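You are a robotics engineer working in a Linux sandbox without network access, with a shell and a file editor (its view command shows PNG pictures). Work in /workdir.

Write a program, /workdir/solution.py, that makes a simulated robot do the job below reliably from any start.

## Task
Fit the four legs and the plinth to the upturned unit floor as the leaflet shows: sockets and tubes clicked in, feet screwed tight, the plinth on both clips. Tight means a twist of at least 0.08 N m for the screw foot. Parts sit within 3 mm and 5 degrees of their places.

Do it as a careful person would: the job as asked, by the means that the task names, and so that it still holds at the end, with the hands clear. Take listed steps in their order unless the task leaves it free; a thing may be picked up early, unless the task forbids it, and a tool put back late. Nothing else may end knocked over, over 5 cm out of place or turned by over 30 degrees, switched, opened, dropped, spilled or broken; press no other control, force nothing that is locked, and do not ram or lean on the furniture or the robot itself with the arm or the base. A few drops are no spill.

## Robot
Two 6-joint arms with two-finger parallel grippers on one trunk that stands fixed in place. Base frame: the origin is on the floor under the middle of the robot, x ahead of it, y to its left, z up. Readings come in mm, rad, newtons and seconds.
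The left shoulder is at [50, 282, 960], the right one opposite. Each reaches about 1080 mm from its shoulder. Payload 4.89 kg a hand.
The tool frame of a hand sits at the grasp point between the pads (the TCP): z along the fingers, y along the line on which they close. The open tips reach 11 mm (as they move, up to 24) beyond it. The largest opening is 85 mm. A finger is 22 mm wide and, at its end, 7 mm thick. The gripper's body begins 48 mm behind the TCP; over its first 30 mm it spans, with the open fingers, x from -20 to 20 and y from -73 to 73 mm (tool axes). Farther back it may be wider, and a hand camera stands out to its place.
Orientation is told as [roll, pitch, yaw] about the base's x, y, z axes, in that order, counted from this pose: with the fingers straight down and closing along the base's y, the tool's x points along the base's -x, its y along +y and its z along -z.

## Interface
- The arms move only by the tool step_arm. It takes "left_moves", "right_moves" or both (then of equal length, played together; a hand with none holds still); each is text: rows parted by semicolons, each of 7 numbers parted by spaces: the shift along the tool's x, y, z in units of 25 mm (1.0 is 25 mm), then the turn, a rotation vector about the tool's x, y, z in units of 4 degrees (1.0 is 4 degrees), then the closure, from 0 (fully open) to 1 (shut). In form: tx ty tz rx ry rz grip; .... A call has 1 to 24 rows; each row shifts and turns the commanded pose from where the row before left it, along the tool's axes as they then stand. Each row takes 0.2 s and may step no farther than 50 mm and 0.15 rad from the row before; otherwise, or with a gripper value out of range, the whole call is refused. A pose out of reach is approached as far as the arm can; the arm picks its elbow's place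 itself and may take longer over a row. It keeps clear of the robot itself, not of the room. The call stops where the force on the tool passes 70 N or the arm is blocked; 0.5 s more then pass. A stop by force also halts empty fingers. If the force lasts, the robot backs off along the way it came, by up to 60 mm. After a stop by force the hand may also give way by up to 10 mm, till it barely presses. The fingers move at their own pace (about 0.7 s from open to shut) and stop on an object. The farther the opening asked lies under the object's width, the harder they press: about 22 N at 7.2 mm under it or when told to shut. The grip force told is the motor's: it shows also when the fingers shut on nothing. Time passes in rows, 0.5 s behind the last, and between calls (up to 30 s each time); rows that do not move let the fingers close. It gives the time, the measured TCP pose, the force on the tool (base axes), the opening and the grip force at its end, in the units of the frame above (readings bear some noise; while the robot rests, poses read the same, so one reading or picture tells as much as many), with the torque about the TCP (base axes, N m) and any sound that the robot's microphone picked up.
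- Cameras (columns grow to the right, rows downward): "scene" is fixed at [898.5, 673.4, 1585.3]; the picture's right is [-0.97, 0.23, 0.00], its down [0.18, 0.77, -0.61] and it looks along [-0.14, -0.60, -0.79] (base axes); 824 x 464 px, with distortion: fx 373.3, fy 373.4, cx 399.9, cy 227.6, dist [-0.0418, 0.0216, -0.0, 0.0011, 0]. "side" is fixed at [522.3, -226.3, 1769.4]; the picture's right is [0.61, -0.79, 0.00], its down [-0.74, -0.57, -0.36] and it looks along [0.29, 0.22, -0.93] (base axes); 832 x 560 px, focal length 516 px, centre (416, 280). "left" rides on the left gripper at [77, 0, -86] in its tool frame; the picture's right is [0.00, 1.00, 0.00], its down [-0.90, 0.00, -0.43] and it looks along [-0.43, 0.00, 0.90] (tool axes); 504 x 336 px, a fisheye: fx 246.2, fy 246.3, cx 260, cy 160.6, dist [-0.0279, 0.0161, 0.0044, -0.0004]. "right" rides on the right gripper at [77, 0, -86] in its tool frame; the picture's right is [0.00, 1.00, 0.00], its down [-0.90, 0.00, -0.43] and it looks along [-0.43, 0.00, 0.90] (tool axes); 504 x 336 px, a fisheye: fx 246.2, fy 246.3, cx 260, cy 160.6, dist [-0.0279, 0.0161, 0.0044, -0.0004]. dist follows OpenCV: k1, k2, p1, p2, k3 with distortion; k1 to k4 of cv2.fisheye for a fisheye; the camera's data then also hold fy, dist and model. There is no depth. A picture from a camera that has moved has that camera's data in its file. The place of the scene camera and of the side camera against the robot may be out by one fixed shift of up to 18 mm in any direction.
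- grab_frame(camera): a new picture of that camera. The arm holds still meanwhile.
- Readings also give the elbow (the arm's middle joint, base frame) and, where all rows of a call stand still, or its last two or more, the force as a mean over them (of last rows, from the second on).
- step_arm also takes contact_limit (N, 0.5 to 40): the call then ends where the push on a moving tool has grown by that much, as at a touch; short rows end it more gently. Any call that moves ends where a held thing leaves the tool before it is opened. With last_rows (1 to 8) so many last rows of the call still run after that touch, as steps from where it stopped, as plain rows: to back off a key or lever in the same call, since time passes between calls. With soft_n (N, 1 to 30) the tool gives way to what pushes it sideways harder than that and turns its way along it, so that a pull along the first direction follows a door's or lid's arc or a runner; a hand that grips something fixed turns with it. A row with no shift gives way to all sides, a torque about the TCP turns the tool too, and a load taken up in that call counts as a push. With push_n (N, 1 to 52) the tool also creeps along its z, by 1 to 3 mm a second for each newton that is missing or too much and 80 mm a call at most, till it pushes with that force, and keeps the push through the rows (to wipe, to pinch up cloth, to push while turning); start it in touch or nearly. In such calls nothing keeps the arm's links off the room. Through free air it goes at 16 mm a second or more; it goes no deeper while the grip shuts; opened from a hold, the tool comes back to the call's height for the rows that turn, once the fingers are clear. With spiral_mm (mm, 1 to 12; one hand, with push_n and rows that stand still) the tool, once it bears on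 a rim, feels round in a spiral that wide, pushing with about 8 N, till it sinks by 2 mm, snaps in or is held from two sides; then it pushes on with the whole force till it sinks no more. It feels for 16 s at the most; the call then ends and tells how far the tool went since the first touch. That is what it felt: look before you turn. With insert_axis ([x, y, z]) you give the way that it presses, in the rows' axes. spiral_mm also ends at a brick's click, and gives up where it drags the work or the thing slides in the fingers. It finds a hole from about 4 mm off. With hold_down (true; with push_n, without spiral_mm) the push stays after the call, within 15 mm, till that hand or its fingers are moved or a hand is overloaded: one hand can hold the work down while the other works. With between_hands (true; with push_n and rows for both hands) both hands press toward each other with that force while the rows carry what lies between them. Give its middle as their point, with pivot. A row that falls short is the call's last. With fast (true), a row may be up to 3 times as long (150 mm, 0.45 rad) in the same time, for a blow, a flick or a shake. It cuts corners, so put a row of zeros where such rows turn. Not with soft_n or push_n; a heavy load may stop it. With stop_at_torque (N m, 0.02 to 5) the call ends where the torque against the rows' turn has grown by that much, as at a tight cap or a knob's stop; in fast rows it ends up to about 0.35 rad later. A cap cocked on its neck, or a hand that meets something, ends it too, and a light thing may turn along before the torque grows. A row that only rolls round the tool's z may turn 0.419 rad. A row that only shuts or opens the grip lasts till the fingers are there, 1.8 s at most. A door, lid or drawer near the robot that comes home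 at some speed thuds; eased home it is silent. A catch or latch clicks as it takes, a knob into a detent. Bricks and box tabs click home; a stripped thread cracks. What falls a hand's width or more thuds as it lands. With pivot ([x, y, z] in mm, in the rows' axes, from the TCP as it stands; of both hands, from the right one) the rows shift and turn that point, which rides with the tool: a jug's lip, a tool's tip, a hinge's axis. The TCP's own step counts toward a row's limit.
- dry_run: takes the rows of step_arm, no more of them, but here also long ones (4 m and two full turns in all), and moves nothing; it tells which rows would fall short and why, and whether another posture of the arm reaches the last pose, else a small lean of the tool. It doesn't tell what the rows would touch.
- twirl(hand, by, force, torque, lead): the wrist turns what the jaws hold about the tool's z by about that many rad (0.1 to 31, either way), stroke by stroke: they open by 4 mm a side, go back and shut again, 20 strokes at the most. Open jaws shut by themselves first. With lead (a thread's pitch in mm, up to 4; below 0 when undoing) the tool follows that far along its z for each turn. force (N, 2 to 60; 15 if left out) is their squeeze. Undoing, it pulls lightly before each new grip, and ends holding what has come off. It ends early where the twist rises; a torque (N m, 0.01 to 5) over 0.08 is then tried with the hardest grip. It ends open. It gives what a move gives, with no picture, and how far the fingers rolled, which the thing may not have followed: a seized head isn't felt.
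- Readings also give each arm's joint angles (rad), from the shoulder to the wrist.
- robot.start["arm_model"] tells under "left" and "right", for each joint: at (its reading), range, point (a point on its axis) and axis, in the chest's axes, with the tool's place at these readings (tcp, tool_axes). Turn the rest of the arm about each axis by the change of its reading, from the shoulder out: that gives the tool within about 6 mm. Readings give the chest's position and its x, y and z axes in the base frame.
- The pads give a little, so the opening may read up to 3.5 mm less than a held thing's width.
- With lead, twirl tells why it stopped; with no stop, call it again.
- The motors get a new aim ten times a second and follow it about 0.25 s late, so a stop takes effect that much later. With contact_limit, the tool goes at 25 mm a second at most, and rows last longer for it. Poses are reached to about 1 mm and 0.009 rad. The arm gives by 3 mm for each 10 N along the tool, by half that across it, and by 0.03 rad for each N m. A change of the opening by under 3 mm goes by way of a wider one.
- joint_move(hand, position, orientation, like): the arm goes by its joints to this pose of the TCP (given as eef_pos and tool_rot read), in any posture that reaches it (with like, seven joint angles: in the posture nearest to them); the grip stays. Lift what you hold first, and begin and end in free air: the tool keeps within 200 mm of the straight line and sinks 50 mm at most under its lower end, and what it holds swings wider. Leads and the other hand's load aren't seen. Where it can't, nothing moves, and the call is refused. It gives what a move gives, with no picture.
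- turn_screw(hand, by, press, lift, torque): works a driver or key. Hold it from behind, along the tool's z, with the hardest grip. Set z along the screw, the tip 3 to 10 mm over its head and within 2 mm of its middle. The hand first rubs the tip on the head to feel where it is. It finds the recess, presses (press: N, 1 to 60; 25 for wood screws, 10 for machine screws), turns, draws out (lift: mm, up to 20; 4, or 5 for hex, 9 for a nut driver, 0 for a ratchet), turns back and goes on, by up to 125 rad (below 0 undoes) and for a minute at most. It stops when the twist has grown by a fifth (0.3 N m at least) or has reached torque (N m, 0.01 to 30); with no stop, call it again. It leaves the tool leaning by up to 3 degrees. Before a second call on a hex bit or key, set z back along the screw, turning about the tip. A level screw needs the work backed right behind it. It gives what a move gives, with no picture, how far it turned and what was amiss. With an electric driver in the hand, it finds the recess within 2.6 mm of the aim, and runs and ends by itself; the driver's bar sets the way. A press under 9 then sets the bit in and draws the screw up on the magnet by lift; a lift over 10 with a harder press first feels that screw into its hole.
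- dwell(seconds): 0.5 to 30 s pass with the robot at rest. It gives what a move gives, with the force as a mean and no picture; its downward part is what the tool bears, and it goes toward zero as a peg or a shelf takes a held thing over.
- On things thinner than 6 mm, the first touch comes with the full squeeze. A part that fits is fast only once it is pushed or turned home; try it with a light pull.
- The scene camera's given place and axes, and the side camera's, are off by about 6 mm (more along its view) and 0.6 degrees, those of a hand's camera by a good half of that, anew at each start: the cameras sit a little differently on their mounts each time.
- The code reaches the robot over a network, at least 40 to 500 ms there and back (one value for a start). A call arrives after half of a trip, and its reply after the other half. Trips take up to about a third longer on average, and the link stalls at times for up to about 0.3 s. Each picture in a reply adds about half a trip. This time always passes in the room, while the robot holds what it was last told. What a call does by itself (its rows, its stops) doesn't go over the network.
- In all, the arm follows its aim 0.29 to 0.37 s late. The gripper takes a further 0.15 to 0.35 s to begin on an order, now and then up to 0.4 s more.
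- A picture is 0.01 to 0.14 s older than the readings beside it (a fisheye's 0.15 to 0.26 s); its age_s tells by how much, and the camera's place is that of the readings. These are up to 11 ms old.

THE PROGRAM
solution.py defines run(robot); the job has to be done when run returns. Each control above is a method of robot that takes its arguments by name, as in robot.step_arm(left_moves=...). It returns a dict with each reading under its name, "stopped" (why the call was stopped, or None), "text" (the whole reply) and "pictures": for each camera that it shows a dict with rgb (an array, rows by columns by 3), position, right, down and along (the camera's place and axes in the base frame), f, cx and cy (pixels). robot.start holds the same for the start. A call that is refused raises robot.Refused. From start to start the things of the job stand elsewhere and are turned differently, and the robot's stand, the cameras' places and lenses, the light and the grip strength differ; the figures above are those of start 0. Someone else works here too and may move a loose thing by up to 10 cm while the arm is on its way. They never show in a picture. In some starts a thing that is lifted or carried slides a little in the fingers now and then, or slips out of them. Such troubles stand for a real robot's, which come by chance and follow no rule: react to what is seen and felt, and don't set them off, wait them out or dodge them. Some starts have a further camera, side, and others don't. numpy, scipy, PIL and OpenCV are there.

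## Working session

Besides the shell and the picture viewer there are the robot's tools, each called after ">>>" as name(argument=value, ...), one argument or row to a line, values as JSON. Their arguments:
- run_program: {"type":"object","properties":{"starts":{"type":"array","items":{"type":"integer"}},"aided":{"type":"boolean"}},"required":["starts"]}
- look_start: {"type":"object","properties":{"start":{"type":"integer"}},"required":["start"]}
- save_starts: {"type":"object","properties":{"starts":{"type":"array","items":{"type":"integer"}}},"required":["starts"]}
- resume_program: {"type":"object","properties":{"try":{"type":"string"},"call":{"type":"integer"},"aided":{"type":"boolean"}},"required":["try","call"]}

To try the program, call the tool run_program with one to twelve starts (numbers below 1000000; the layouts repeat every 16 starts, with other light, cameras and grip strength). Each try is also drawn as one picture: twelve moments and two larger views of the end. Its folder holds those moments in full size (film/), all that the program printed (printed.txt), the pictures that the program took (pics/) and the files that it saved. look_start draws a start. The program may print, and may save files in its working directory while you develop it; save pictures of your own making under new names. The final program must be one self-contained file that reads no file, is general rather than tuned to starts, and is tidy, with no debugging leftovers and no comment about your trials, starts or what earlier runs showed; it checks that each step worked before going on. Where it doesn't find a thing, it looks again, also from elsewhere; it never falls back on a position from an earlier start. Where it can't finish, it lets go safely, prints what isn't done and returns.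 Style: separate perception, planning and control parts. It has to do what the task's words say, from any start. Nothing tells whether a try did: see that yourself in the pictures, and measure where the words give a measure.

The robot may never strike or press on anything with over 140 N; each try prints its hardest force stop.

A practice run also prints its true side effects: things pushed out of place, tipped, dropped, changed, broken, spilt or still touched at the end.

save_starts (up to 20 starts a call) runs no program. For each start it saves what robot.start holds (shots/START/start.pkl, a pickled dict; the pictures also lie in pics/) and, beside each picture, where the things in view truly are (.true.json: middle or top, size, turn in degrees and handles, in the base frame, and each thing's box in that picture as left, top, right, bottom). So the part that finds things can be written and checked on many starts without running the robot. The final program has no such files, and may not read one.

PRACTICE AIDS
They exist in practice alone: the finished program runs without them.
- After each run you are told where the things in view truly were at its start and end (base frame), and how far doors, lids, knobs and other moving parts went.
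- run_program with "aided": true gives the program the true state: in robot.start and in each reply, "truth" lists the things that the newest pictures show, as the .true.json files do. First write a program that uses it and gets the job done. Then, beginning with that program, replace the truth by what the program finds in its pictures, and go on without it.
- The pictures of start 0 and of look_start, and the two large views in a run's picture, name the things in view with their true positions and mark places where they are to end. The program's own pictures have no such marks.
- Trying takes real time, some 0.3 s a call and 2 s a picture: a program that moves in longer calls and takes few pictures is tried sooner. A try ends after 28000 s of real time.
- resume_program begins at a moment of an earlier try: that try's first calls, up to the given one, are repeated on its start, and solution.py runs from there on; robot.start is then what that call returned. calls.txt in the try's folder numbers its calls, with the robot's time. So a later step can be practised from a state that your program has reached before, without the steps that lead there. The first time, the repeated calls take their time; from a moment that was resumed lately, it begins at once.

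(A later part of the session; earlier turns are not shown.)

```bash
cd /workdir; cat dev/src/60_job.py
```

```text
SWEEP_HEIGHT = 1090.0
# Stations of the left hand as (x, y, yaw, lean); the right hand mirrors them.
SWEEP = ((330, 300, 0, 0), (560, 180, 0, 0), (730, 430, 0, 0), (870, 220, 0, 14), (860, 400, -90, 0),
         (600, 200, -90, 0), (400, 500, -60, 0))
OVER_PARTS = 175.0              # at this height over the table the fingers clear all loose parts
TIGHT = 0.08                    # N m
FACING = 2.5 * DEG              # a clip this near to outward takes the plinth
MOST_TRIES = 14                 # of any one step


class Scout:
    """Takes the hands about, and keeps the world up to date with their cameras."""

    def __init__(self, robot):
        self.link = Link(robot)
        self.hands = [Hand(name, self.link) for name in ("left", "right")]
        self.active = self.hands[0]
        self.world = None
        self.sweeps = 0

    # ---- getting about

    def other(self, hand):
        return self.hands[hand is self.hands[0]]

    @property
    def carrier(self):
        return next((hand for hand in self.hands if hand.grasp), None)

    def note_partners(self):
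        """Tells each arm where the other will be while it works: parked, or where it is if it has a load."""
        for hand in self.hands:
            self.other(hand).partner = hand.bulk(hand.place) + [hand.load] if hand.grasp else hand.bulk(hand.parking)

    def park(self, hand):
        if apart(hand.place, hand.parking) > 30:
            hand.partner = self.other(hand).bulk(self.other(hand).place)
            hand.follow(plan_travel(hand, hand.place, hand.parking, hand_spheres(FULL_OPENING), self.world))
        self.note_partners()

    def travel(self, hand, goal, exact=True):
        """Takes a hand to the goal, the other arm out of the way unless it holds something."""
        other = self.other(hand)
        if other.grasp is None:
            self.park(other)
        self.active = hand
        self.note_partners()
        spheres = hand.grasp.spheres if hand.grasp else hand_spheres(FULL_OPENING * (1 - hand.closure))
        hand.follow(plan_travel(hand, hand.place, goal, spheres, self.world), rest=0 if exact else 3)
        if exact:
            hand.arrive(goal)

    def look_at(self, point, count, hands=None, height=270.0):
        """Pictures of a point from several sides, count from each hand; a hand with a load looks alone."""
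        if hands is None:
            hands = [self.carrier] if self.carrier else [self.active, self.other(self.active)]
        self.note_partners()
        views = []
        for hand, pose in plan_views(hands, point, self.world, count + 2 * bool(hands[0].grasp), height):
            if not hand.grasp:
                hand.set_opening(FULL_OPENING)
            self.travel(hand, pose, exact=False)
            views.append(hand.look([hand.load] if hand.grasp else []))
        if not views:
            raise Failure("no camera can be brought to see the place")
        return views

    def sweep(self):
        """Pictures of the whole bench from above, each time from other places."""
        views, aside = [], (0, 70, 35)[self.sweeps % 3]
        self.sweeps += 1
        for hand in (self.active, self.other(self.active)):
            if self.world:
                self.park(hand)
            hand.set_opening(FULL_OPENING)
        self.link.play({hand: through([hand.place] + climb(hand, hand.place, SWEEP_HEIGHT)) for hand in self.hands})
        for x, y, yaw, lean in SWEEP:
            goals = [tool_pose((x - aside, (y + aside) * hand.side, SWEEP_HEIGHT), yaw * DEG * hand.side, lean * DEG)
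                     for hand in self.hands]
            self.link.play({hand: line(hand.place, goal) for hand, goal in zip(self.hands, goals)}, rest=3)
            views += [hand.look() for hand in self.hands]
        return views

    # ---- finding things

    def survey(self):
        views = self.sweep()
        panel = find_panel(views)
        if panel is None:
            raise Failure("the panel is not to be seen")
        balance_white(views, panel)
        self.world = World(panel)
        views += self.look_at(panel.pose[:3, 3], 3, height=340)
        if calibrate(views, panel) < 0.6:
            raise Failure("the panel's edges cannot be made out")
        world = self.world = World(panel)
        world.table_outline = find_table(views, world)
        world.loose += find_plinth(views, world.table)
        world.boards = find_boards(views, world)
        self.add_parts(views, BENCH, fallen=False)
        world.holder = find_holder(views, world)
        laid_out = [part.middle for part in world.loose if part.shape is not PLINTH]
        world.work_area = ConvexHull(np.vstack([carry(panel.pose, PANEL.rim), *laid_out])[:, :2]).equations

    def missing(self, shape):
        known = self.world.loose + list(self.world.fitted.values()) + [hand.grasp for hand in self.hands if hand.grasp]
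        return STOCK[shape] - sum(part.shape is shape for part in known)

    def add_parts(self, views, window, fallen=True):
        if self.missing(PLINTH):
            self.world.loose += find_plinth(views, self.world.table)
        for shapes in ((SOCKET, TUBE, FOOT), (CLIP,)):
            shapes = [shape for shape in shapes if self.missing(shape) > 0]
            for part in find_parts(shapes, views, self.world, window, fallen) if shapes else ():
                if self.missing(part.shape) > 0:
                    self.world.loose.append(part)

    def search(self):
        """Looks over the whole bench for missing parts."""
        self.add_parts(self.sweep(), BENCH)

    def look_again(self, place):
        """Finds anew the loose parts round a place, and those that have gone from there."""
        world = self.world
        views = self.look_at(np.array([*place[:2], world.table + 30]), 3)
        gone = [part for view in views for part in gone_parts(view, world, place, 350)]
        doubtful = [part for part in world.loose if length((part.middle - place)[:2]) < 130 or gone.count(part) > 1]
        world.loose = [part for part in world.loose if part not in doubtful]
        self.add_parts(views, around(place, 220))
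        for part in doubtful:
            alone = all(other.distance(part.middle[None])[0] > 15 for other in world.loose)
            if self.missing(part.shape) > 0 and alone and likeness(part, views, world.things()) > 0.75:
                world.loose.append(part)

    def check_panel(self):
        """Finds the panel anew, and with it which parts are on each leg; returns the views."""
        world = self.world
        views = self.look_at(world.panel.pose[:3, 3], 3, height=310)
        if not follow_panel(views, world) and not seek_panel(views, world):
            raise Failure("the panel is not to be seen where it was")
        for leg in range(4):
            self.check_leg(leg, views)
        return views

    def check_leg(self, leg, views):
        """Forgets the parts that have come off a leg, and notes a missing one that has dropped onto it."""
        world = self.world
        world.loose = [part for part in world.loose if world.leg_under(part) != leg]
        stack = [shape for shape in (SOCKET, TUBE, FOOT) if (shape, leg) in world.fitted]
        while stack and not find_on_leg(stack[-1], leg, views, world):
            del world.fitted[stack.pop(), leg]
        if (CLIP, leg) in world.fitted and FOOT not in stack:
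            if TUBE not in stack or not find_on_leg(CLIP, leg, views, world):
                del world.fitted[CLIP, leg]
        for shape in ((SOCKET,), (TUBE,), (CLIP, FOOT), (CLIP,))[len(stack)]:
            wanted = (shape, leg) in PLACES and (shape, leg) not in world.fitted and self.missing(shape) > 0
            if wanted and (part := find_on_leg(shape, leg, views, world)):
                if shape in (CLIP, FOOT):
                    world.fitted[shape, leg] = part
                else:
                    world.loose.append(part)


class Fitter(Scout):
    """Does the job step by step, and checks each step."""

    def __init__(self, robot):
        super().__init__(robot)
        self.tight, self.faced, self.plinth_grasp = set(), set(), None
        self.drags_left, self.rehangs_left, self.inspected = 3, 2, False

    # ---- taking a part and letting it go

    def confirm(self, hand, part):
        view = hand.look()
        if not follow_part(part, view, self.world) or gone_parts(view, self.world, part.middle, 120):
            raise Failure(f"things round the {part.shape.name} are no longer as they were")

    def reach_for(self, part, grasp):
        """Brings the open fingers down round a part, checking its place on the way."""
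        hand = grasp.hand

        def outside():
            return frame(origin=way_off(part)) @ part.pose @ grasp.tool

        self.world.tried.append(part.pose @ grasp.tool)
        hand.set_opening(grasp.opening)
        descent = climb(hand, outside(), self.world.table + OVER_PARTS)[::-1]
        self.travel(hand, descent[0])
        self.confirm(hand, part)
        if len(descent) > 1:
            hand.follow(through(descent, 20))
            hand.arrive(outside())
            self.confirm(hand, part)
        hand.arrive(outside())
        if hand.feel(part.pose @ grasp.tool):
            raise Failure(f"the fingers met something on their way to the {part.shape.name}")
        hand.arrive(part.pose @ grasp.tool)
        self.confirm(hand, part)

    def take(self, part, grasp):
        self.reach_for(part, grasp)
        grasp.source = part.pose
        if grasp.square is None:
            grasp.hand.close_on(part.shape, grasp.width, grasp.room)
        else:
            self.tip_out(part, grasp)
        self.world.loose.remove(part)
        grasp.hand.grasp = grasp

    def lift(self, hand):
        if hand.rise(length(way_off(hand.load)), 10, contact_limit=20):
            raise Failure(f"the {hand.grasp.shape.name} does not come free")

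    def see_load(self, hand, view):
        """Corrects the grasp for how the part really sits between the fingers."""
        hand.grasp.tool = inverse(follow_held(hand.load, hand.place, view, self.world.things())) @ hand.place

    def let_go(self, hand):
        grasp, part = hand.grasp, hand.load
        hand.grasp = None
        hand.grip(grasp.opening)
        hand.rise(max(part.top - hand.place[2, 3] + 40, 40), rest=3)

    def set_down(self, hand, pose=None):
        """Leaves the held part on the table: at the pose, else at a free place, else where it came from."""
        grasp = hand.grasp
        if grasp.shape is PLINTH:
            return self.put_plinth_back(hand)
        if pose is None:
            pose = plan_set_down(grasp, hand.load, self.world)[1]
        pose = grasp.source if pose is None else pose
        self.travel(hand, hand.pulled_in(raised(pose, 45) @ grasp.tool))
        self.see_load(hand, hand.look())
        if hand.feel(raised(pose, 7) @ grasp.tool) and apart(hand.load.pose, pose) > 20:
            raise Failure(f"the place for the {grasp.shape.name} is not free")
        hand.feel(raised(pose, -3) @ grasp.tool, 2.0, 1.2)
        self.world.loose.append(hand.load)
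        self.let_go(hand)
        self.look_again(pose[:3, 3])

    # ---- the legs

    def bring(self, hand, leg):
        """Takes the held part to just over its leg; returns where it is to be let go, in the panel's frame."""
        grasp, world = hand.grasp, self.world
        target = plan_mount(grasp, leg, world)
        mouth = shift(0, 0, SEAT_LEVEL[grasp.shape] + ENTRY[grasp.shape] - target[2, 3]) @ target
        self.travel(hand, hand.pulled_in(raised(world.panel.pose @ mouth, 22) @ grasp.tool))
        view = hand.look()
        if not follow_panel([view], world, [hand.load]):
            raise Failure("the panel is not where it was")
        self.see_load(hand, view)
        if hand.feel(raised(world.panel.pose @ mouth, 6) @ grasp.tool):
            hand.rise(4)
        return target

    def click_in(self, hand, goal):
        """Presses a socket or a tube home. One that isn't heard to click has to hold a light pull."""
        hand.press(25, 5)
        if "snap" not in self.link.heard:
            pressed = hand.place
            hand.rise(4, 2, rest=3)
            if pressed[2, 3] - goal[2, 3] > 6 or hand.read("wrist_force")[2] > -2.5:
                raise Failure(f"the {hand.grasp.shape.name} did not click in")
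            hand.move(pressed, 2)
        hand.feel(frame(goal[:3, :3], (*goal[:2, 3], hand.place[2, 3])), 4.0, 1.5)

    def slide_on(self, hand, goal):
        """Lowers a part over a tube or into a slot, feeling for its way if it doesn't go down at once."""
        hand.feel(goal)
        if hand.place[2, 3] - goal[2, 3] > 4:
            hand.press(6, 4)
        if hand.place[2, 3] - goal[2, 3] > 5:
            raise Failure(f"the {hand.grasp.shape.name} did not go down to its place")

    def mount(self, hand, leg, target):
        shape, world = hand.grasp.shape, self.world
        goal = world.panel.pose @ target @ hand.grasp.tool
        (self.click_in if shape in (SOCKET, TUBE) else self.slide_on)(hand, goal)
        world.fit(shape, leg, target if shape is FOOT else world.seat(shape, leg) @ turn(Z, heading(target)))
        self.tight.discard(leg)
        self.faced.discard(leg)
        self.let_go(hand)
        part = world.fitted[shape, leg]
        view, others = hand.look(), world.things([part])
        if share_in_view(part, view, others) > 0.4 and likeness(part, [view], others) < 0.3:
            raise Failure(f"the {shape.name} is not to be seen on its leg")

    def fit_part(self, shape, leg):
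        world, hand = self.world, self.carrier
        if hand is None:
            standing = [part for part in world.stock(shape) if world.leg_under(part) == leg]
            plan = plan_fitting(self.hands, standing or world.stock(shape), leg, world)
            if plan is None:
                return self.clear_way(standing or world.stock(shape))
            self.take(*plan)
            hand = self.carrier
            if standing:
                spin = heading(inverse(world.panel.pose) @ hand.load.pose)
                return self.mount(hand, leg, world.seat(shape, leg) @ turn(Z, spin))
            self.lift(hand)
        hand.grasp.tries += 1
        self.mount(hand, leg, self.bring(hand, leg))

    def clear_way(self, parts):
        """Moves a part that cannot be fitted from where it lies, or one that is in its way."""
        plan = plan_way_clear(self.hands, parts, self.world)
        if plan is None:
            self.look_again(parts[0].middle)
            raise Failure(f"a {parts[0].shape.name} is out of reach")
        part, grasp, pose = plan
        self.take(part, grasp)
        self.lift(grasp.hand)
        self.set_down(grasp.hand, pose)

    def draw_panel_near(self):
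        """Slides the panel a little by a socket, where the arm could not reach the plinth's seat otherwise."""
        world = self.world
        plan = plan_drag(self.hands, world) if world.stock(PLINTH) else None
< truncated lines 323-334 >
...grasp.opening)
            hand.rise(60)
            views = self.look_at(world.panel.pose[:3, 3], 3, height=310)
            if not seek_panel(views, world):
                raise Failure("the panel is not to be seen where it was")

    # ---- the feet

    def grip_foot(self, strokes, yaw, level):
        hand = strokes.hand
        hand.grip(WIDTH[FOOT] + ROOMS[0])
        hand.follow(strokes.arc(strokes.yaw, yaw, (level, level)))
        hand.arrive(strokes.at(yaw, level), 0.8)
        hand.close_on(FOOT, WIDTH[FOOT])

    def take_foot(self, strokes, level):
        """Comes down round a foot and grips it, first crosswise, which sets the leg upright."""
        hand, crosswise = strokes.hand, strokes.first - 85 * DEG
        hand.set_opening(WIDTH[FOOT] + ROOMS[0])
        self.travel(hand, strokes.at(crosswise, level + 32))
        if hand.feel(strokes.at(crosswise, level)):
            raise Failure("the fingers met something on their way to a foot")
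        self.grip_foot(strokes, crosswise, level)
        self.grip_foot(strokes, strokes.first, level)

    def turn_foot(self, strokes, most, level=0.0):
        """Turns the gripped foot down its thread, by an angle or to the stroke's end; returns how far."""
        if strokes.yaw - strokes.last < min(most, 20 * DEG):
            self.grip_foot(strokes, strokes.first, level)
        start = strokes.yaw
        angle = min(most, start - strokes.last)
        levels = level - 0.3, max(level - PITCH * angle / (2 * np.pi), 0) - 0.3
        strokes.hand.follow(strokes.arc(start, start - angle, levels, np.clip(angle / 8, 0.02, 0.2)))
        return angle

    def leave_foot(self, strokes):
        """Lets go of a foot, after a push that lays its socket flat and so leaves the leg plumb."""
        strokes.hand.bear_down(25)
        strokes.hand.grip(WIDTH[FOOT] + ROOMS[0])
        strokes.hand.rise(40, 20)

    def tighten(self, leg):
        """Screws a foot down till the wrist feels the twist asked for at the end of three turns running."""
        world = self.world
        strokes, twists, turns = plan_strokes(self.hands, leg, world), [0.0], 0.0
        level = float(np.clip(world.fitted[FOOT, leg].pose[2, 3] - strokes.seat[2, 3], 0, THREAD))
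        self.take_foot(strokes, level)
        while level > 1.5 or min(twists[-3:]) < TIGHT:
            if turns > THREAD / PITCH + 2:
                raise Failure("a foot turns without coming tight")
            turned = self.turn_foot(strokes, 20 * DEG if twists[-1] >= TIGHT else 90 * DEG, level) / (2 * np.pi)
            twists.append(strokes.hand.read("moment")[2])
            turns, level = turns + turned, max(level - PITCH * turned, 0)
            world.fit(FOOT, leg, raised(world.seat(FOOT, leg), level))
        self.leave_foot(strokes)
        self.check_foot(leg, strokes.hand)
        self.tight.add(leg)

    def check_foot(self, leg, hand):
        """Looks whether a foot has gone all the way down."""
        world = self.world
        foot = find_on_leg(FOOT, leg, self.look_at(world.fitted[FOOT, leg].middle, 3, [hand]), world)
        if foot is None:
            raise Failure("a foot is not to be seen on its leg")
        level = (foot.pose - world.seated(FOOT, leg))[2, 3]
        world.fit(FOOT, leg, raised(world.seat(FOOT, leg), level if level > 2.2 else 0))
        if level > 2.2:
            raise Failure("a foot is not all the way down")

    def clip_angle(self, leg, hand):
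        """How far clockwise a leg has to turn for its clip to face outward; a little below zero if it is past."""
        world, clip = self.world, self.world.fitted[CLIP, leg]
        views = self.look_at(carry(clip.pose, np.array([[0, 40, 24.0]]))[0], 3, [hand], 215)
        clip.pose, agreement = find_tongue(clip, views, world.things([clip]))
        if agreement < 0.4:
            raise Failure("a clip is not to be seen on its leg")
        return (heading(inverse(world.panel.pose) @ clip.pose) + FACING) % (2 * np.pi) - FACING

    def face_clip(self, leg):
        """Turns a whole leg on by its tight foot, which takes the clip along, till the tongue points outward."""
        strokes, clip = plan_strokes(self.hands, leg, self.world), self.world.fitted[CLIP, leg]
        angle = self.clip_angle(leg, strokes.hand)
        if angle < FACING:
            return self.faced.add(leg)
        angle -= 0.5 * DEG if angle < 20 * DEG else 10 * DEG
        clip.pose = clip.pose @ turn(Z, -angle)
        self.take_foot(strokes, 0)
        while angle > 0.5 * DEG:
            angle -= self.turn_foot(strokes, angle)
        self.leave_foot(strokes)

    # ---- the plinth

    def tip_out(self, plinth, grasp):
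        """Tips the plinth in its stand with loose fingers, closes a skewed pinch on it and works it out."""
        hand = grasp.hand
        tipped, *stations = plan_tip_out(plinth, grasp)
        hand.grip(grasp.width + ROOMS[0] + 4)
        hand.follow(line(hand.place, tipped, 3, 0.04))
        hand.arrive(tipped)
        hand.close_on(PLINTH, grasp.width, grasp.room)
        least = hand.opening - 2.5
        for station in stations:
            hand.hoist(station)
            if hand.opening < least:
                raise Failure("the plinth slides in the fingers")
            least = grasp.width - 4
        grasp.source = plinth.pose @ shift(0, -110 * np.sign(grasp.tool[1, 2]), self.world.table - plinth.pose[2, 3])
        grasp.tool, grasp.square, grasp.room = raised(grasp.square, 2), None, ROOMS[0]

    def bring_plinth(self, hand):
        """Takes the held plinth in front of the legs, where the other hand's camera checks how it hangs."""
        world, grasp, other = self.world, hand.grasp, self.other(hand)
        if apart(hand.load.pose, world.panel.pose @ PLINTH_READY) > 45:
            self.travel(hand, plan_run_in(grasp, world)[0], exact=False)
            if (sunk := plinth_sunk(hand.load, hand.look())) > 8:
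                grasp.tool = raised(grasp.tool, min(sunk, 40))
            if hand.follow(through([hand.place] + plan_run_in(grasp, world), 20), contact_limit=6):
                raise Failure("the plinth met something on its way to the legs")
        hand.arrive(world.panel.pose @ PLINTH_READY @ grasp.tool)
        views = self.look_at(carry(world.panel.pose, np.array([[0, 100, 70.0]]))[0], 3, [other])
        self.active = hand
        if not follow_panel(views, world, other.partner):
            raise Failure("the panel is not where it was")
        pose = follow_held_plinth(hand.load, hand.place, views, world.things() + hand.bulk(hand.place))
        if pose is None:
            raise Failure("the plinth is not to be seen in the hand")
        grasp.tool = inverse(pose) @ hand.place
        hand.arrive(world.panel.pose @ PLINTH_READY @ grasp.tool, 0.8)

    def hang_plinth(self, hand):
        """Lays the plinth against the tongues and lowers its pockets over them."""
        world = self.world

        def at(out, height):
            return world.panel.pose @ shift(0, out, height) @ PLINTH_SEAT @ hand.grasp.tool

        def offset():
            return (inverse(world.seated(PLINTH, None)) @ hand.load.pose)[:3, 3]

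        hand.feel(at(-3, PLINTH_READY[2, 3]), 2.0, 1.0)
        out = float(np.clip(offset()[1] + 0.3, -2, 1))
        hand.feel(at(out, 4), 6.0, 2.5)
        if offset()[2] > 6:
            hand.press(6, 3)
        hand.feel(at(offset()[1], -3), 4.0, 1.2)
        if offset()[2] > 3:
            raise Failure("the plinth did not go down onto the clips")
        world.fit(PLINTH, None, PLINTH_SEAT)
        self.plinth_grasp = hand.grasp
        self.let_go(hand)

    def fit_plinth(self):
        if self.carrier is None:
            plinth = self.world.stock(PLINTH)[0]
            grasp = plan_plinth(self.hands, plinth, self.world)
            if grasp is None:
                self.look_again(plinth.middle)
                raise Failure("the plinth is out of reach")
            self.take(plinth, grasp)
            self.lift(grasp.hand)
        self.carrier.grasp.tries += 1
        self.bring_plinth(self.carrier)
        self.hang_plinth(self.carrier)

    def retake_plinth(self):
        """Takes hold of the hanging plinth again, so that the clips can be seen to."""
        world, grasp = self.world, self.plinth_grasp
        self.reach_for(world.fitted[PLINTH, None], grasp)
        grasp.hand.close_on(PLINTH, grasp.width, grasp.room)
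        del world.fitted[PLINTH, None]
        grasp.hand.grasp = grasp
        self.faced.clear()

    def put_plinth_back(self, hand):
        """Takes the held plinth away from the legs the way that it came, and stands it where it stood."""
        world, grasp = self.world, hand.grasp
        if apart(hand.load.pose, world.seated(PLINTH, None)) < 60:
            way = plan_run_in(grasp, world)[::-1]
            unhooked = raised(hand.place, max(way[0][2, 3] - hand.place[2, 3], 0))
            if hand.follow(through([hand.place, unhooked] + way, 10), contact_limit=15):
                raise Failure("the plinth does not come free")
        self.travel(hand, hand.pulled_in(raised(grasp.source, 45) @ grasp.tool))
        self.slide_on(hand, grasp.source @ grasp.tool)
        world.loose.append(hand.load)
        self.faced.clear()
        self.let_go(hand)

    def inspect(self):
        """A last look at the whole; a plinth that is not in its place on both clips is taken off again."""
        world = self.world
        views, plinth = self.check_panel(), world.fitted[PLINTH, None]
        pose = follow_plinth(plinth, views, world.things([plinth]))
        if pose is None:
            raise Failure("the plinth is not to be seen on its clips")
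        plinth.pose, plinth.views = pose, views
        offset = length(plinth.middle - Thing(PLINTH, world.seated(PLINTH, None)).middle)
        self.inspected = offset < 4 and not any(clip_is_askew(leg, views, world) for leg in FRONT_LEGS)
        if not self.inspected and self.rehangs_left:
            self.rehangs_left -= 1
            self.retake_plinth()

    # ---- the whole job

    def open_steps(self):
        """The steps that are still to do, in the leaflet's order: (what it is, the shape it takes, how it is done)."""
        world = self.world
        if world is None or world.work_area is None:
            yield "find the panel and the parts", None, self.survey
            return
        for shape in SEAT_LEVEL:
            legs = [leg for kind, leg in PLACES if kind is shape]
            for leg in sorted(legs, key=lambda leg: -round((world.first_place @ world.seat(shape, leg))[0, 3])):
                if (shape, leg) not in world.fitted:
                    yield f"fit the {shape.name} of leg {leg + 1}", shape, partial(self.fit_part, shape, leg)
                if shape is FOOT and leg not in self.tight:
                    yield f"tighten the foot of leg {leg + 1}", None, partial(self.tighten, leg)
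            if shape is SOCKET and self.drags_left:
                yield "bring the panel within reach", None, self.draw_panel_near
        if (PLINTH, None) not in world.fitted:
            for leg in sorted(set(FRONT_LEGS) - self.faced):
                yield f"turn the clip of leg {leg + 1} outward", None, partial(self.face_clip, leg)
            yield "hang the plinth on its clips", PLINTH, self.fit_plinth
        if not self.inspected:
            yield "check the finished work", None, self.inspect

    def do(self, shape, action):
        """One try at a step, once the hands and the stock are ready for it."""
        hand = self.carrier
        self.note_partners()
        if hand and (hand.grasp.shape is not shape or hand.grasp.tries >= 3):
            self.set_down(hand)
        elif shape and not hand and not self.world.stock(shape):
            self.check_panel()
            self.search()
        else:
            action()

    def get_clear(self):
        """Opens the fingers unless they hold a loose part, and takes them up and away from the work."""
        hand = self.carrier or self.active
        self.link.play({hand: []}, rest=3)
        if hand.grasp and not hand.holds(hand.grasp.width):
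            hand.grasp = None
        if hand.grasp and hand.grasp.shape is PLINTH:
            hand.rise(max(self.world.table + 50 - hand.load.pose[2, 3], 0), 5, contact_limit=20)
            return
        if not hand.grasp:
            hand.grip(min(hand.opening + 16, FULL_OPENING))
        hand.rise(max(self.world.table + 230 - hand.place[2, 3], 0), contact_limit=20)

    def recover(self):
        """Finds out how things stand after a setback."""
        world, place = self.world, (self.carrier or self.active).place
        if world is None or world.work_area is None:
            return
        world.tried.append(place)
        self.get_clear()
        if self.carrier and self.carrier.grasp.shape is PLINTH:
            return
        self.faced.clear()
        if world.panel.distance(place[None, :3, 3] * (1, 1, 0) + world.table * Z)[0] < 60:
            self.check_panel()
        self.look_again(place[:3, 3])
        if not self.carrier and any(self.missing(shape) > 0 for shape in STOCK):
            self.check_panel()
        if not self.carrier and any(self.missing(shape) > 0 for shape in STOCK):
            self.search()

    def attempt(self, action, *arguments):
        """Does something; tells of a failure, or of pictures that no fit can use, and returns whether all went well."""
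        try:
            action(*arguments)
        except (Failure, ValueError, IndexError) as trouble:
            print(f"Setback: {trouble}")
            return False
        return True

    def assemble(self):
        tries = {}
        while step := next(self.open_steps(), None):
            name, shape, action = step
            tries[name] = tries.get(name, 0) + 1
            if tries[name] > MOST_TRIES:
                break
            if not self.attempt(self.do, shape, action):
                any(self.attempt(self.recover) for _ in range(3))

    def put_down_here(self, hand):
        """Lowers the held part onto whatever is under it, and lets go."""
        drop = carry(hand.load.pose, hand.grasp.shape.rim)[:, 2].min() - self.world.table
        hand.feel(raised(hand.place, -drop - 3), 3.0, 5.0)
        self.let_go(hand)

    def stand_down(self):
        """Leaves nothing in the hands, and takes them clear of the work."""
        for way in (self.set_down, self.set_down, self.put_down_here):
            if self.carrier and not self.attempt(way, self.carrier):
                self.attempt(self.get_clear)
        for hand in (self.active, self.other(self.active)):
            if self.world and not hand.grasp:
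                self.attempt(self.park, hand)


def run(robot):
    fitter = Fitter(robot)
    fitter.assemble()
    fitter.stand_down()
    left = [name for name, _, _ in fitter.open_steps()]
    print("Not done: " + "; ".join(left) if left else "Done: the four legs and the plinth are fitted.")
```

```bash
cd /workdir; cat dev/src/00_head.py dev/src/10_things.py; cat dev/src/50_control.py
```

```text
"""Fit four legs and a plinth to an upturned unit floor with a two-armed robot.

The file has five parts: the things of the job, the arms, perception, planning and control.
Lengths are in mm, angles in rad, forces in N. A pose is a 4 x 4 matrix in the base frame.
"""
import copy
import itertools
from dataclasses import dataclass, field
from functools import cache, cached_property, partial

import cv2
import numpy as np
from scipy import ndimage
from scipy.spatial import ConvexHull, cKDTree
from scipy.spatial.transform import Rotation

DEG = np.pi / 180
X, Y, Z = np.eye(3)


class Failure(Exception):
    """A step did not work out; the message says which."""


def frame(axes=np.eye(3), origin=(0, 0, 0)):
    """Pose, or stack of poses, from rotation matrices and positions."""
    axes, origin = np.asarray(axes, float), np.asarray(origin, float)
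    pose = np.zeros(np.broadcast_shapes(axes.shape[:-2], origin.shape[:-1]) + (4, 4))
    pose[..., :3, :3], pose[..., :3, 3], pose[..., 3, 3] = axes, origin, 1
    return pose


def shift(*offset):
    return frame(origin=np.stack(np.broadcast_arrays(*offset), -1))


def raised(pose, height):
    return shift(0, 0, height) @ pose


def turn(axis, angle):
    vector = np.asarray(angle, float)[..., None] * axis
    return frame(Rotation.from_rotvec(vector.reshape(-1, 3)).as_matrix().reshape(vector.shape + (3,)))


def inverse(pose):
    return np.linalg.inv(pose)


def carry(pose, points):
    """Points (n x 3) of a frame, or of a stack of frames, told in the parent frame."""
    return points @ np.swapaxes(pose[..., :3, :3], -1, -2) + pose[..., None, :3, 3]


def length(vectors):
    return np.sqrt(np.einsum("...i,...i", vectors, vectors))


def unit(vectors):
    return vectors / (length(vectors)[..., None] + 1e-12)


def wrap(angle):
    return (angle + np.pi) % (2 * np.pi) - np.pi


def heading(pose):
    """How far a level pose is turned about the vertical."""
    return np.arctan2(pose[..., 1, 0], pose[..., 0, 0])


def slant(pose):
    """Angle between a pose's z axis and the vertical."""
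    return np.arccos(np.clip(pose[..., 2, 2], -1, 1))


def apart(first, second):
    return float(np.linalg.norm(first[:3, 3] - second[:3, 3]))


def rotation_between(first, second):
    """Rotation vector from one pose to another, in the axes of the first."""
    return Rotation.from_matrix(first[:3, :3].T @ second[:3, :3]).as_rotvec()


def ramp(value, zero, one):
    return np.clip((value - zero) / (one - zero), 0, 1)


def median(values, otherwise):
    """The median of those values that are numbers."""
    numbers = np.asarray(values)[np.isfinite(values)]
    return np.median(numbers) if len(numbers) else otherwise


def lattice(*axes):
    return np.stack(np.meshgrid(*axes, indexing="ij"), -1)


# ======================================================================================
# The things of the job
# ======================================================================================

@dataclass(frozen=True)
class Round:
    """A cylinder about the z axis, hollow if it has a bore."""
    low: float
    high: float
    radius: float
    bore: float = 0.0

    def distance(self, points):
        radial = np.hypot(points[..., 0], points[..., 1])
        side = np.maximum(radial - self.radius, self.bore - radial if self.bore else -np.inf)
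        end = np.maximum(self.low - points[..., 2], points[..., 2] - self.high)
        return np.hypot(np.maximum(side, 0), np.maximum(end, 0)) + np.minimum(np.maximum(side, end), 0)

    def entry(self, eye, rays):
        """Where eye + t * ray first meets the solid; infinite for a miss."""
        ends = np.array([[self.low - eye[2]], [self.high - eye[2]]]) / (rays[:, 2] + 1e-9)
        square = rays[:, 0] ** 2 + rays[:, 1] ** 2 + 1e-9
        middle = -(rays[:, :2] @ eye[:2]) / square
        miss = eye[:2] @ eye[:2] - middle ** 2 * square
        half = np.sqrt(np.maximum(self.radius ** 2 - miss, 0) / square)
        first, last = np.maximum(ends.min(0), middle - half), np.minimum(ends.max(0), middle + half)
        hollow = miss + square * ((ends - middle) ** 2).max(0) < self.bore ** 2
        return np.where((first < last) & (last > 0) & ~hollow, first, np.inf)

    def edges(self, eye, step):
        """Points and tangents of every line that can be part of the outline."""
        lines = [circle(radius, level, step) for radius in (self.radius, self.bore) if radius
                 for level in (self.low, self.high)]
        reach = np.hypot(eye[0], eye[1])
        if reach > self.radius:
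            for side in (-1, 1):
                angle = np.arctan2(eye[1], eye[0]) + side * np.arccos(self.radius / reach)
                foot = self.radius * np.array([np.cos(angle), np.sin(angle), 0])
                lines.append(segment(foot + self.low * Z, foot + self.high * Z, step))
        return lines


@dataclass(frozen=True)
class Box:
    low: tuple
    high: tuple

    def distance(self, points):
        beyond = np.maximum(self.low - points, points - self.high)
        return np.linalg.norm(np.maximum(beyond, 0), axis=-1) + np.minimum(beyond.max(-1), 0)

    def entry(self, eye, rays):
        ends = (np.array([self.low, self.high]) - eye)[:, None] / (rays + 1e-9)
        first, last = ends.min(0).max(-1), ends.max(0).min(-1)
        return np.where((first < last) & (last > 0), first, np.inf)

    def edges(self, eye, step):
        return [box_edges(self, step)]


@cache
def box_edges(box, step):
    corners = np.array(list(itertools.product(*zip(box.low, box.high))), float)
    lines = [segment(a, b, step) for a, b in itertools.combinations(corners, 2) if np.sum(a != b) == 1]
    return tuple(np.vstack(column) for column in zip(*lines))


@cache
def circle(radius, level, step):
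    angle = np.linspace(0, 2 * np.pi, max(12, int(2 * np.pi * radius / step)), endpoint=False)
    cos, sin = np.cos(angle), np.sin(angle)
    return np.stack([radius * cos, radius * sin, level + 0 * cos], -1), np.stack([-sin, cos, 0 * cos], -1)


def segment(start, end, step):
    count = max(1, int(np.linalg.norm(end - start) / step))
    share = (np.arange(count)[:, None] + 0.5) / count
    return start + share * (end - start), np.tile(unit(end - start), (count, 1))


@dataclass(frozen=True, eq=False)
class Shape:
    """A kind of thing. Its z axis points up once it is fitted, and tone names its colour."""
    name: str
    tone: str
    solids: tuple
    holes: tuple = ()
    marks: tuple = ()           # flat shapes of another tone on its faces

    def distance(self, points):
        return np.min([solid.distance(points) for solid in self.solids], axis=0)

    def entry(self, eye, rays):
        return np.min([solid.entry(eye, rays) for solid in self.solids], axis=0)

    @cached_property
    def rim(self):
        """Points along all edges."""
        return np.vstack([points for solid in self.solids for points, _ in solid.edges(np.zeros(3), 5)])

    @cached_property
    def middle(self):
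        return np.array([0, 0, (self.rim[:, 2].min() + self.rim[:, 2].max()) / 2])

    @cached_property
    def size(self):
        return float(np.linalg.norm(self.rim - self.middle, axis=1).max())


HOLE_RADIUS = 7.5
PANEL_THICKNESS = 19.5          # with the mat under it
LABEL_MIDDLE, LABEL_AREA = 81.0, 110 * 40.0
POCKET_LEVEL = 36.0

MOUTH = Shape("mouth", "deep", (Round(41.9, 42, 19),))
SOCKET = Shape("socket", "dark", (Round(0, 12, 7), Round(12, 16, 29), Round(16, 42, 23)), marks=(MOUTH,))
TUBE = Shape("tube", "dark", (Round(0, 104, 18.5), Round(104, 125, 15)))
TUBE_END = Shape("tube end", "white", (Round(0, 0.1, 18.5),))       # lit by the panel, it is pale against a socket
FOOT = Shape("foot", "dark", (Round(0, 36, 21), Round(36, 42, 28)))
CLIP = Shape("clip", "orange", (Round(0, 14, 23, 19), Box((-7.5, 22, 0.5), (7.5, 35, 8)),
                                Box((-10.3, 34.3, 2), (10.3, 36.7, 24)), Box((-6.5, 34.3, 23), (6.5, 36.7, 30))))
PANEL = Shape("panel", "white", (Box((-150, -135, -18), (150, 135, 0)),),
              holes=((-95, 72), (95, 72), (-95, -72), (95, -72)))
PLINTH = Shape("plinth", "green", (Box((-150, -8, 0), (150, 8, 140)),))
HOLDER = Shape("holder", "white", (Box((-75, -75, -18), (75, 75, 0)),),
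               holes=((-45, 45), (45, 45), (-45, -45), (45, -45)))

STOCK = {SOCKET: 4, TUBE: 4, CLIP: 2, FOOT: 4, PLINTH: 1}
SEAT_LEVEL = {SOCKET: -12.0, TUBE: 5.0, CLIP: 30.0, FOOT: 108.0}     # over the panel's top
FRONT_LEGS = (0, 1)             # the holes on the label's side
PLACES = [(shape, leg) for shape in SEAT_LEVEL for leg in (FRONT_LEGS if shape is CLIP else range(4))]
ENTRY = {SOCKET: 12.0, TUBE: 25.0, CLIP: 100.0, FOOT: 22.0}          # over its seat, a part first meets the leg
THREAD, PITCH = 12.0, 4.0       # how far a foot screws down, and by how much in a turn
PLINTH_SEAT = shift(0, 117, 0)


@dataclass(eq=False)
class Thing:
    shape: Shape
    pose: np.ndarray
    views: list = field(default_factory=list)       # pictures that show it where it now is
    merit: float = 1.0                              # how well it suits them

    @property
    def middle(self):
        return carry(self.pose, self.shape.middle[None])[0]

    @property
    def top(self):
        return carry(self.pose, self.shape.rim)[:, 2].max()

    def distance(self, points):
        return self.shape.distance((points - self.pose[:3, 3]) @ self.pose[:3, :3])

    def entry(self, eye, rays):
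        return self.shape.entry((eye - self.pose[:3, 3]) @ self.pose[:3, :3], rays @ self.pose[:3, :3])


def inside(border, points):
    """How far points lie inside a convex border, given as lines (a, b, c)."""
    return -(points[..., :2] @ border[:, :2].T + border[:, 2]).max(-1)


class World:
    """What is known of the bench: the panel, what is fitted to it and what lies around."""

    def __init__(self, panel):
        self.panel = panel
        self.first_place = panel.pose.copy()
        self.table = panel.pose[2, 3] - PANEL_THICKNESS
        self.loose = []             # parts still to be fitted
        self.fitted = {}            # (shape, leg) -> part; the plinth's leg is None
        self.holder = None
        self.boards = []
        self.table_outline = None
        self.work_area = None       # the outline round the parts as they were laid out
        self.tried = []             # tool poses that a second try had better avoid

    def seat(self, shape, leg):
        """Where a part belongs, in the panel's frame."""
        return PLINTH_SEAT if shape is PLINTH else shift(*PANEL.holes[leg], SEAT_LEVEL[shape])

    def fit(self, shape, leg, pose):
        self.fitted[shape, leg] = Thing(shape, self.panel.pose @ pose)

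    def leg_under(self, part):
        """The leg on which an upright part stands, or None."""
        offsets = length(carry(inverse(self.panel.pose), part.middle[None])[:, :2] - PANEL.holes)
        return int(offsets.argmin()) if offsets.min() < 6 and slant(part.pose) < 10 * DEG else None

    def finished(self, panel_pose):
        """The bench as it will be with all legs on and the panel at this pose."""
        world = copy.copy(self)
        world.panel, world.loose, world.fitted = Thing(PANEL, panel_pose), self.stock(PLINTH), {}
        for shape, leg in PLACES:
            world.fit(shape, leg, world.seat(shape, leg))
        return world

    def stock(self, shape):
        return [part for part in self.loose if part.shape is shape]

    def seated(self, shape, leg):
        """Where a part belongs, in the base frame."""
        return self.panel.pose @ self.seat(shape, leg)

    def leg(self, leg):
        return [part for (_, where), part in self.fitted.items() if where == leg]

    def move_panel(self, moved):
        for thing in (self.panel, *self.fitted.values()):
            thing.pose = moved @ thing.pose

    def things(self, without=()):
        everything = [self.panel, self.holder, *self.boards, *self.loose, *self.fitted.values()]
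        return [thing for thing in everything if thing is not None and thing not in without]


# ======================================================================================
# Control
# ======================================================================================

ROWS_PER_CALL = 24
SQUEEZE = 12.0                  # the fingers are told this much less than a part's width
MISHAPS = ("pop", "thud", "crack")


class Link:
    """The robot, its latest readings and what it has heard since the last motion began."""

    def __init__(self, robot):
        self.robot, self.reading, self.heard = robot, robot.start, ""

    def play(self, paths, rest=0, **options):
        """Takes each hand along its poses, a row for each; returns whether a stop in the options ended it."""
        count = max(map(len, paths.values())) + rest
        rows = {hand.name + "_moves": hand.rows(path, count) for hand, path in paths.items()}
        self.heard = ""
        for first in range(0, count, ROWS_PER_CALL):
            moves = {name: "; ".join(texts[first:first + ROWS_PER_CALL]) for name, texts in rows.items()}
            try:
                self.reading = self.robot.step_arm(**moves, **options)
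            except self.robot.Refused as refusal:
                raise Failure(f"a move was refused: {refusal}") from refusal
            self.heard += str(self.reading.get("heard") or "")
            reason = self.reading["stopped"]
            if reason and "left the tool" in reason:
                raise Failure("the part slipped out of the fingers")
            if any(sound in self.heard for sound in MISHAPS):
                raise Failure(f"heard a {self.heard}")
            if reason and not options:
                raise Failure(f"a move was stopped: {reason}")
            if reason:
                return True
        return False


class Hand(Arm):
    """One arm with its gripper and its camera."""

    def __init__(self, name, link):
        super().__init__(name, link.reading)
        self.link, self.camera, self.closure = link, Camera(), 0.0
        self.grasp = None           # how it holds a part, while it does

    def read(self, name):
        return np.array(self.link.reading[f"{self.name}_{name}"], float)

    @property
    def place(self):
        return frame(Rotation.from_euler("xyz", self.read("tool_rot")).as_matrix(), self.read("eef_pos")) @ TOOL_DOWN

    @property
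    def opening(self):
        return float(self.read("width"))

    @property
    def load(self):
        return self.grasp.held(self.place)

    def rows(self, path, count):
        poses = [self.place] + list(path)
        poses += poses[-1:] * (count + 1 - len(poses))
        steps = [(*(inverse(a) @ b)[:3, 3] / 25, *rotation_between(a, b) / (4 * DEG), self.closure)
                 for a, b in zip(poses, poses[1:])]
        return [" ".join(f"{number:.4f}" for number in step) for step in steps]

    def follow(self, path, rest=0, **options):
        stopped = self.link.play({self: path}, rest, **options)
        if self.grasp and not self.holds(self.grasp.width):
            raise Failure(f"the {self.grasp.shape.name} is no longer between the fingers")
        return stopped

    def move(self, pose, step=ROW_SHIFT, rest=0, **options):
        return self.follow(line(self.place, pose, step), rest, **options)

    def arrive(self, pose, within=1.2):
        """Makes up for what a longer move has left over, and comes to rest."""
        for _ in range(3):
            self.move(pose, 15, rest=1)
            if apart(self.place, pose) < within:
                return
        if apart(self.place, pose) > 3 * within:
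            raise Failure(f"the {self.name} hand falls short")

    def feel(self, pose, limit=6.0, step=10.0):
        """Moves slowly toward the pose; returns whether it touched something on the way."""
        return self.move(pose, step, contact_limit=limit)

    def rise(self, height, step=15.0, **options):
        return self.follow(through(climb(self, self.place, self.place[2, 3] + height), step), **options)

    def hoist(self, pose):
        """Creeps up to a pose near the end of the reach, where the arm gives much under a load."""
        for _ in range(4):
            self.follow(line(self.place, raised(pose, max(self.place[2, 3] - pose[2, 3], 0)), 2, 0.03))
            if self.place[2, 3] > pose[2, 3] - 1.5:
                return
        raise Failure(f"the {self.name} hand is held down")

    @property
    def downward(self):
        return [round(float(number), 3) for number in -self.place[2, :3]]

    def press(self, force, spiral):
        """Presses down with the force, feeling round for the hole."""
        self.follow([], rest=2, push_n=force, spiral_mm=spiral, insert_axis=self.downward)

    def bear_down(self, force):
        """Presses down with the force, and gives way to all sides."""
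        self.follow([], rest=10, push_n=force, soft_n=1, insert_axis=self.downward)

    def set_opening(self, opening):
        """Sets what the fingers are told in all rows from now on."""
        self.closure = float(np.clip(1 - opening / FULL_OPENING, 0, 1))

    def grip(self, opening):
        self.set_opening(opening)
        self.follow([], rest=1)

    def holds(self, width):
        return self.opening > width - 7

    def close_on(self, shape, width, room=ROOMS[0]):
        self.grip(width - SQUEEZE)
        if not self.holds(width) or self.opening > width + max(room - 12, 4):
            raise Failure(f"the fingers did not close on a {shape.name}")

    def look(self, screens=()):
        picture = self.link.robot.grab_frame(camera=self.name)["pictures"][self.name]
        return View(picture, self.camera, self.opening, screens)
```

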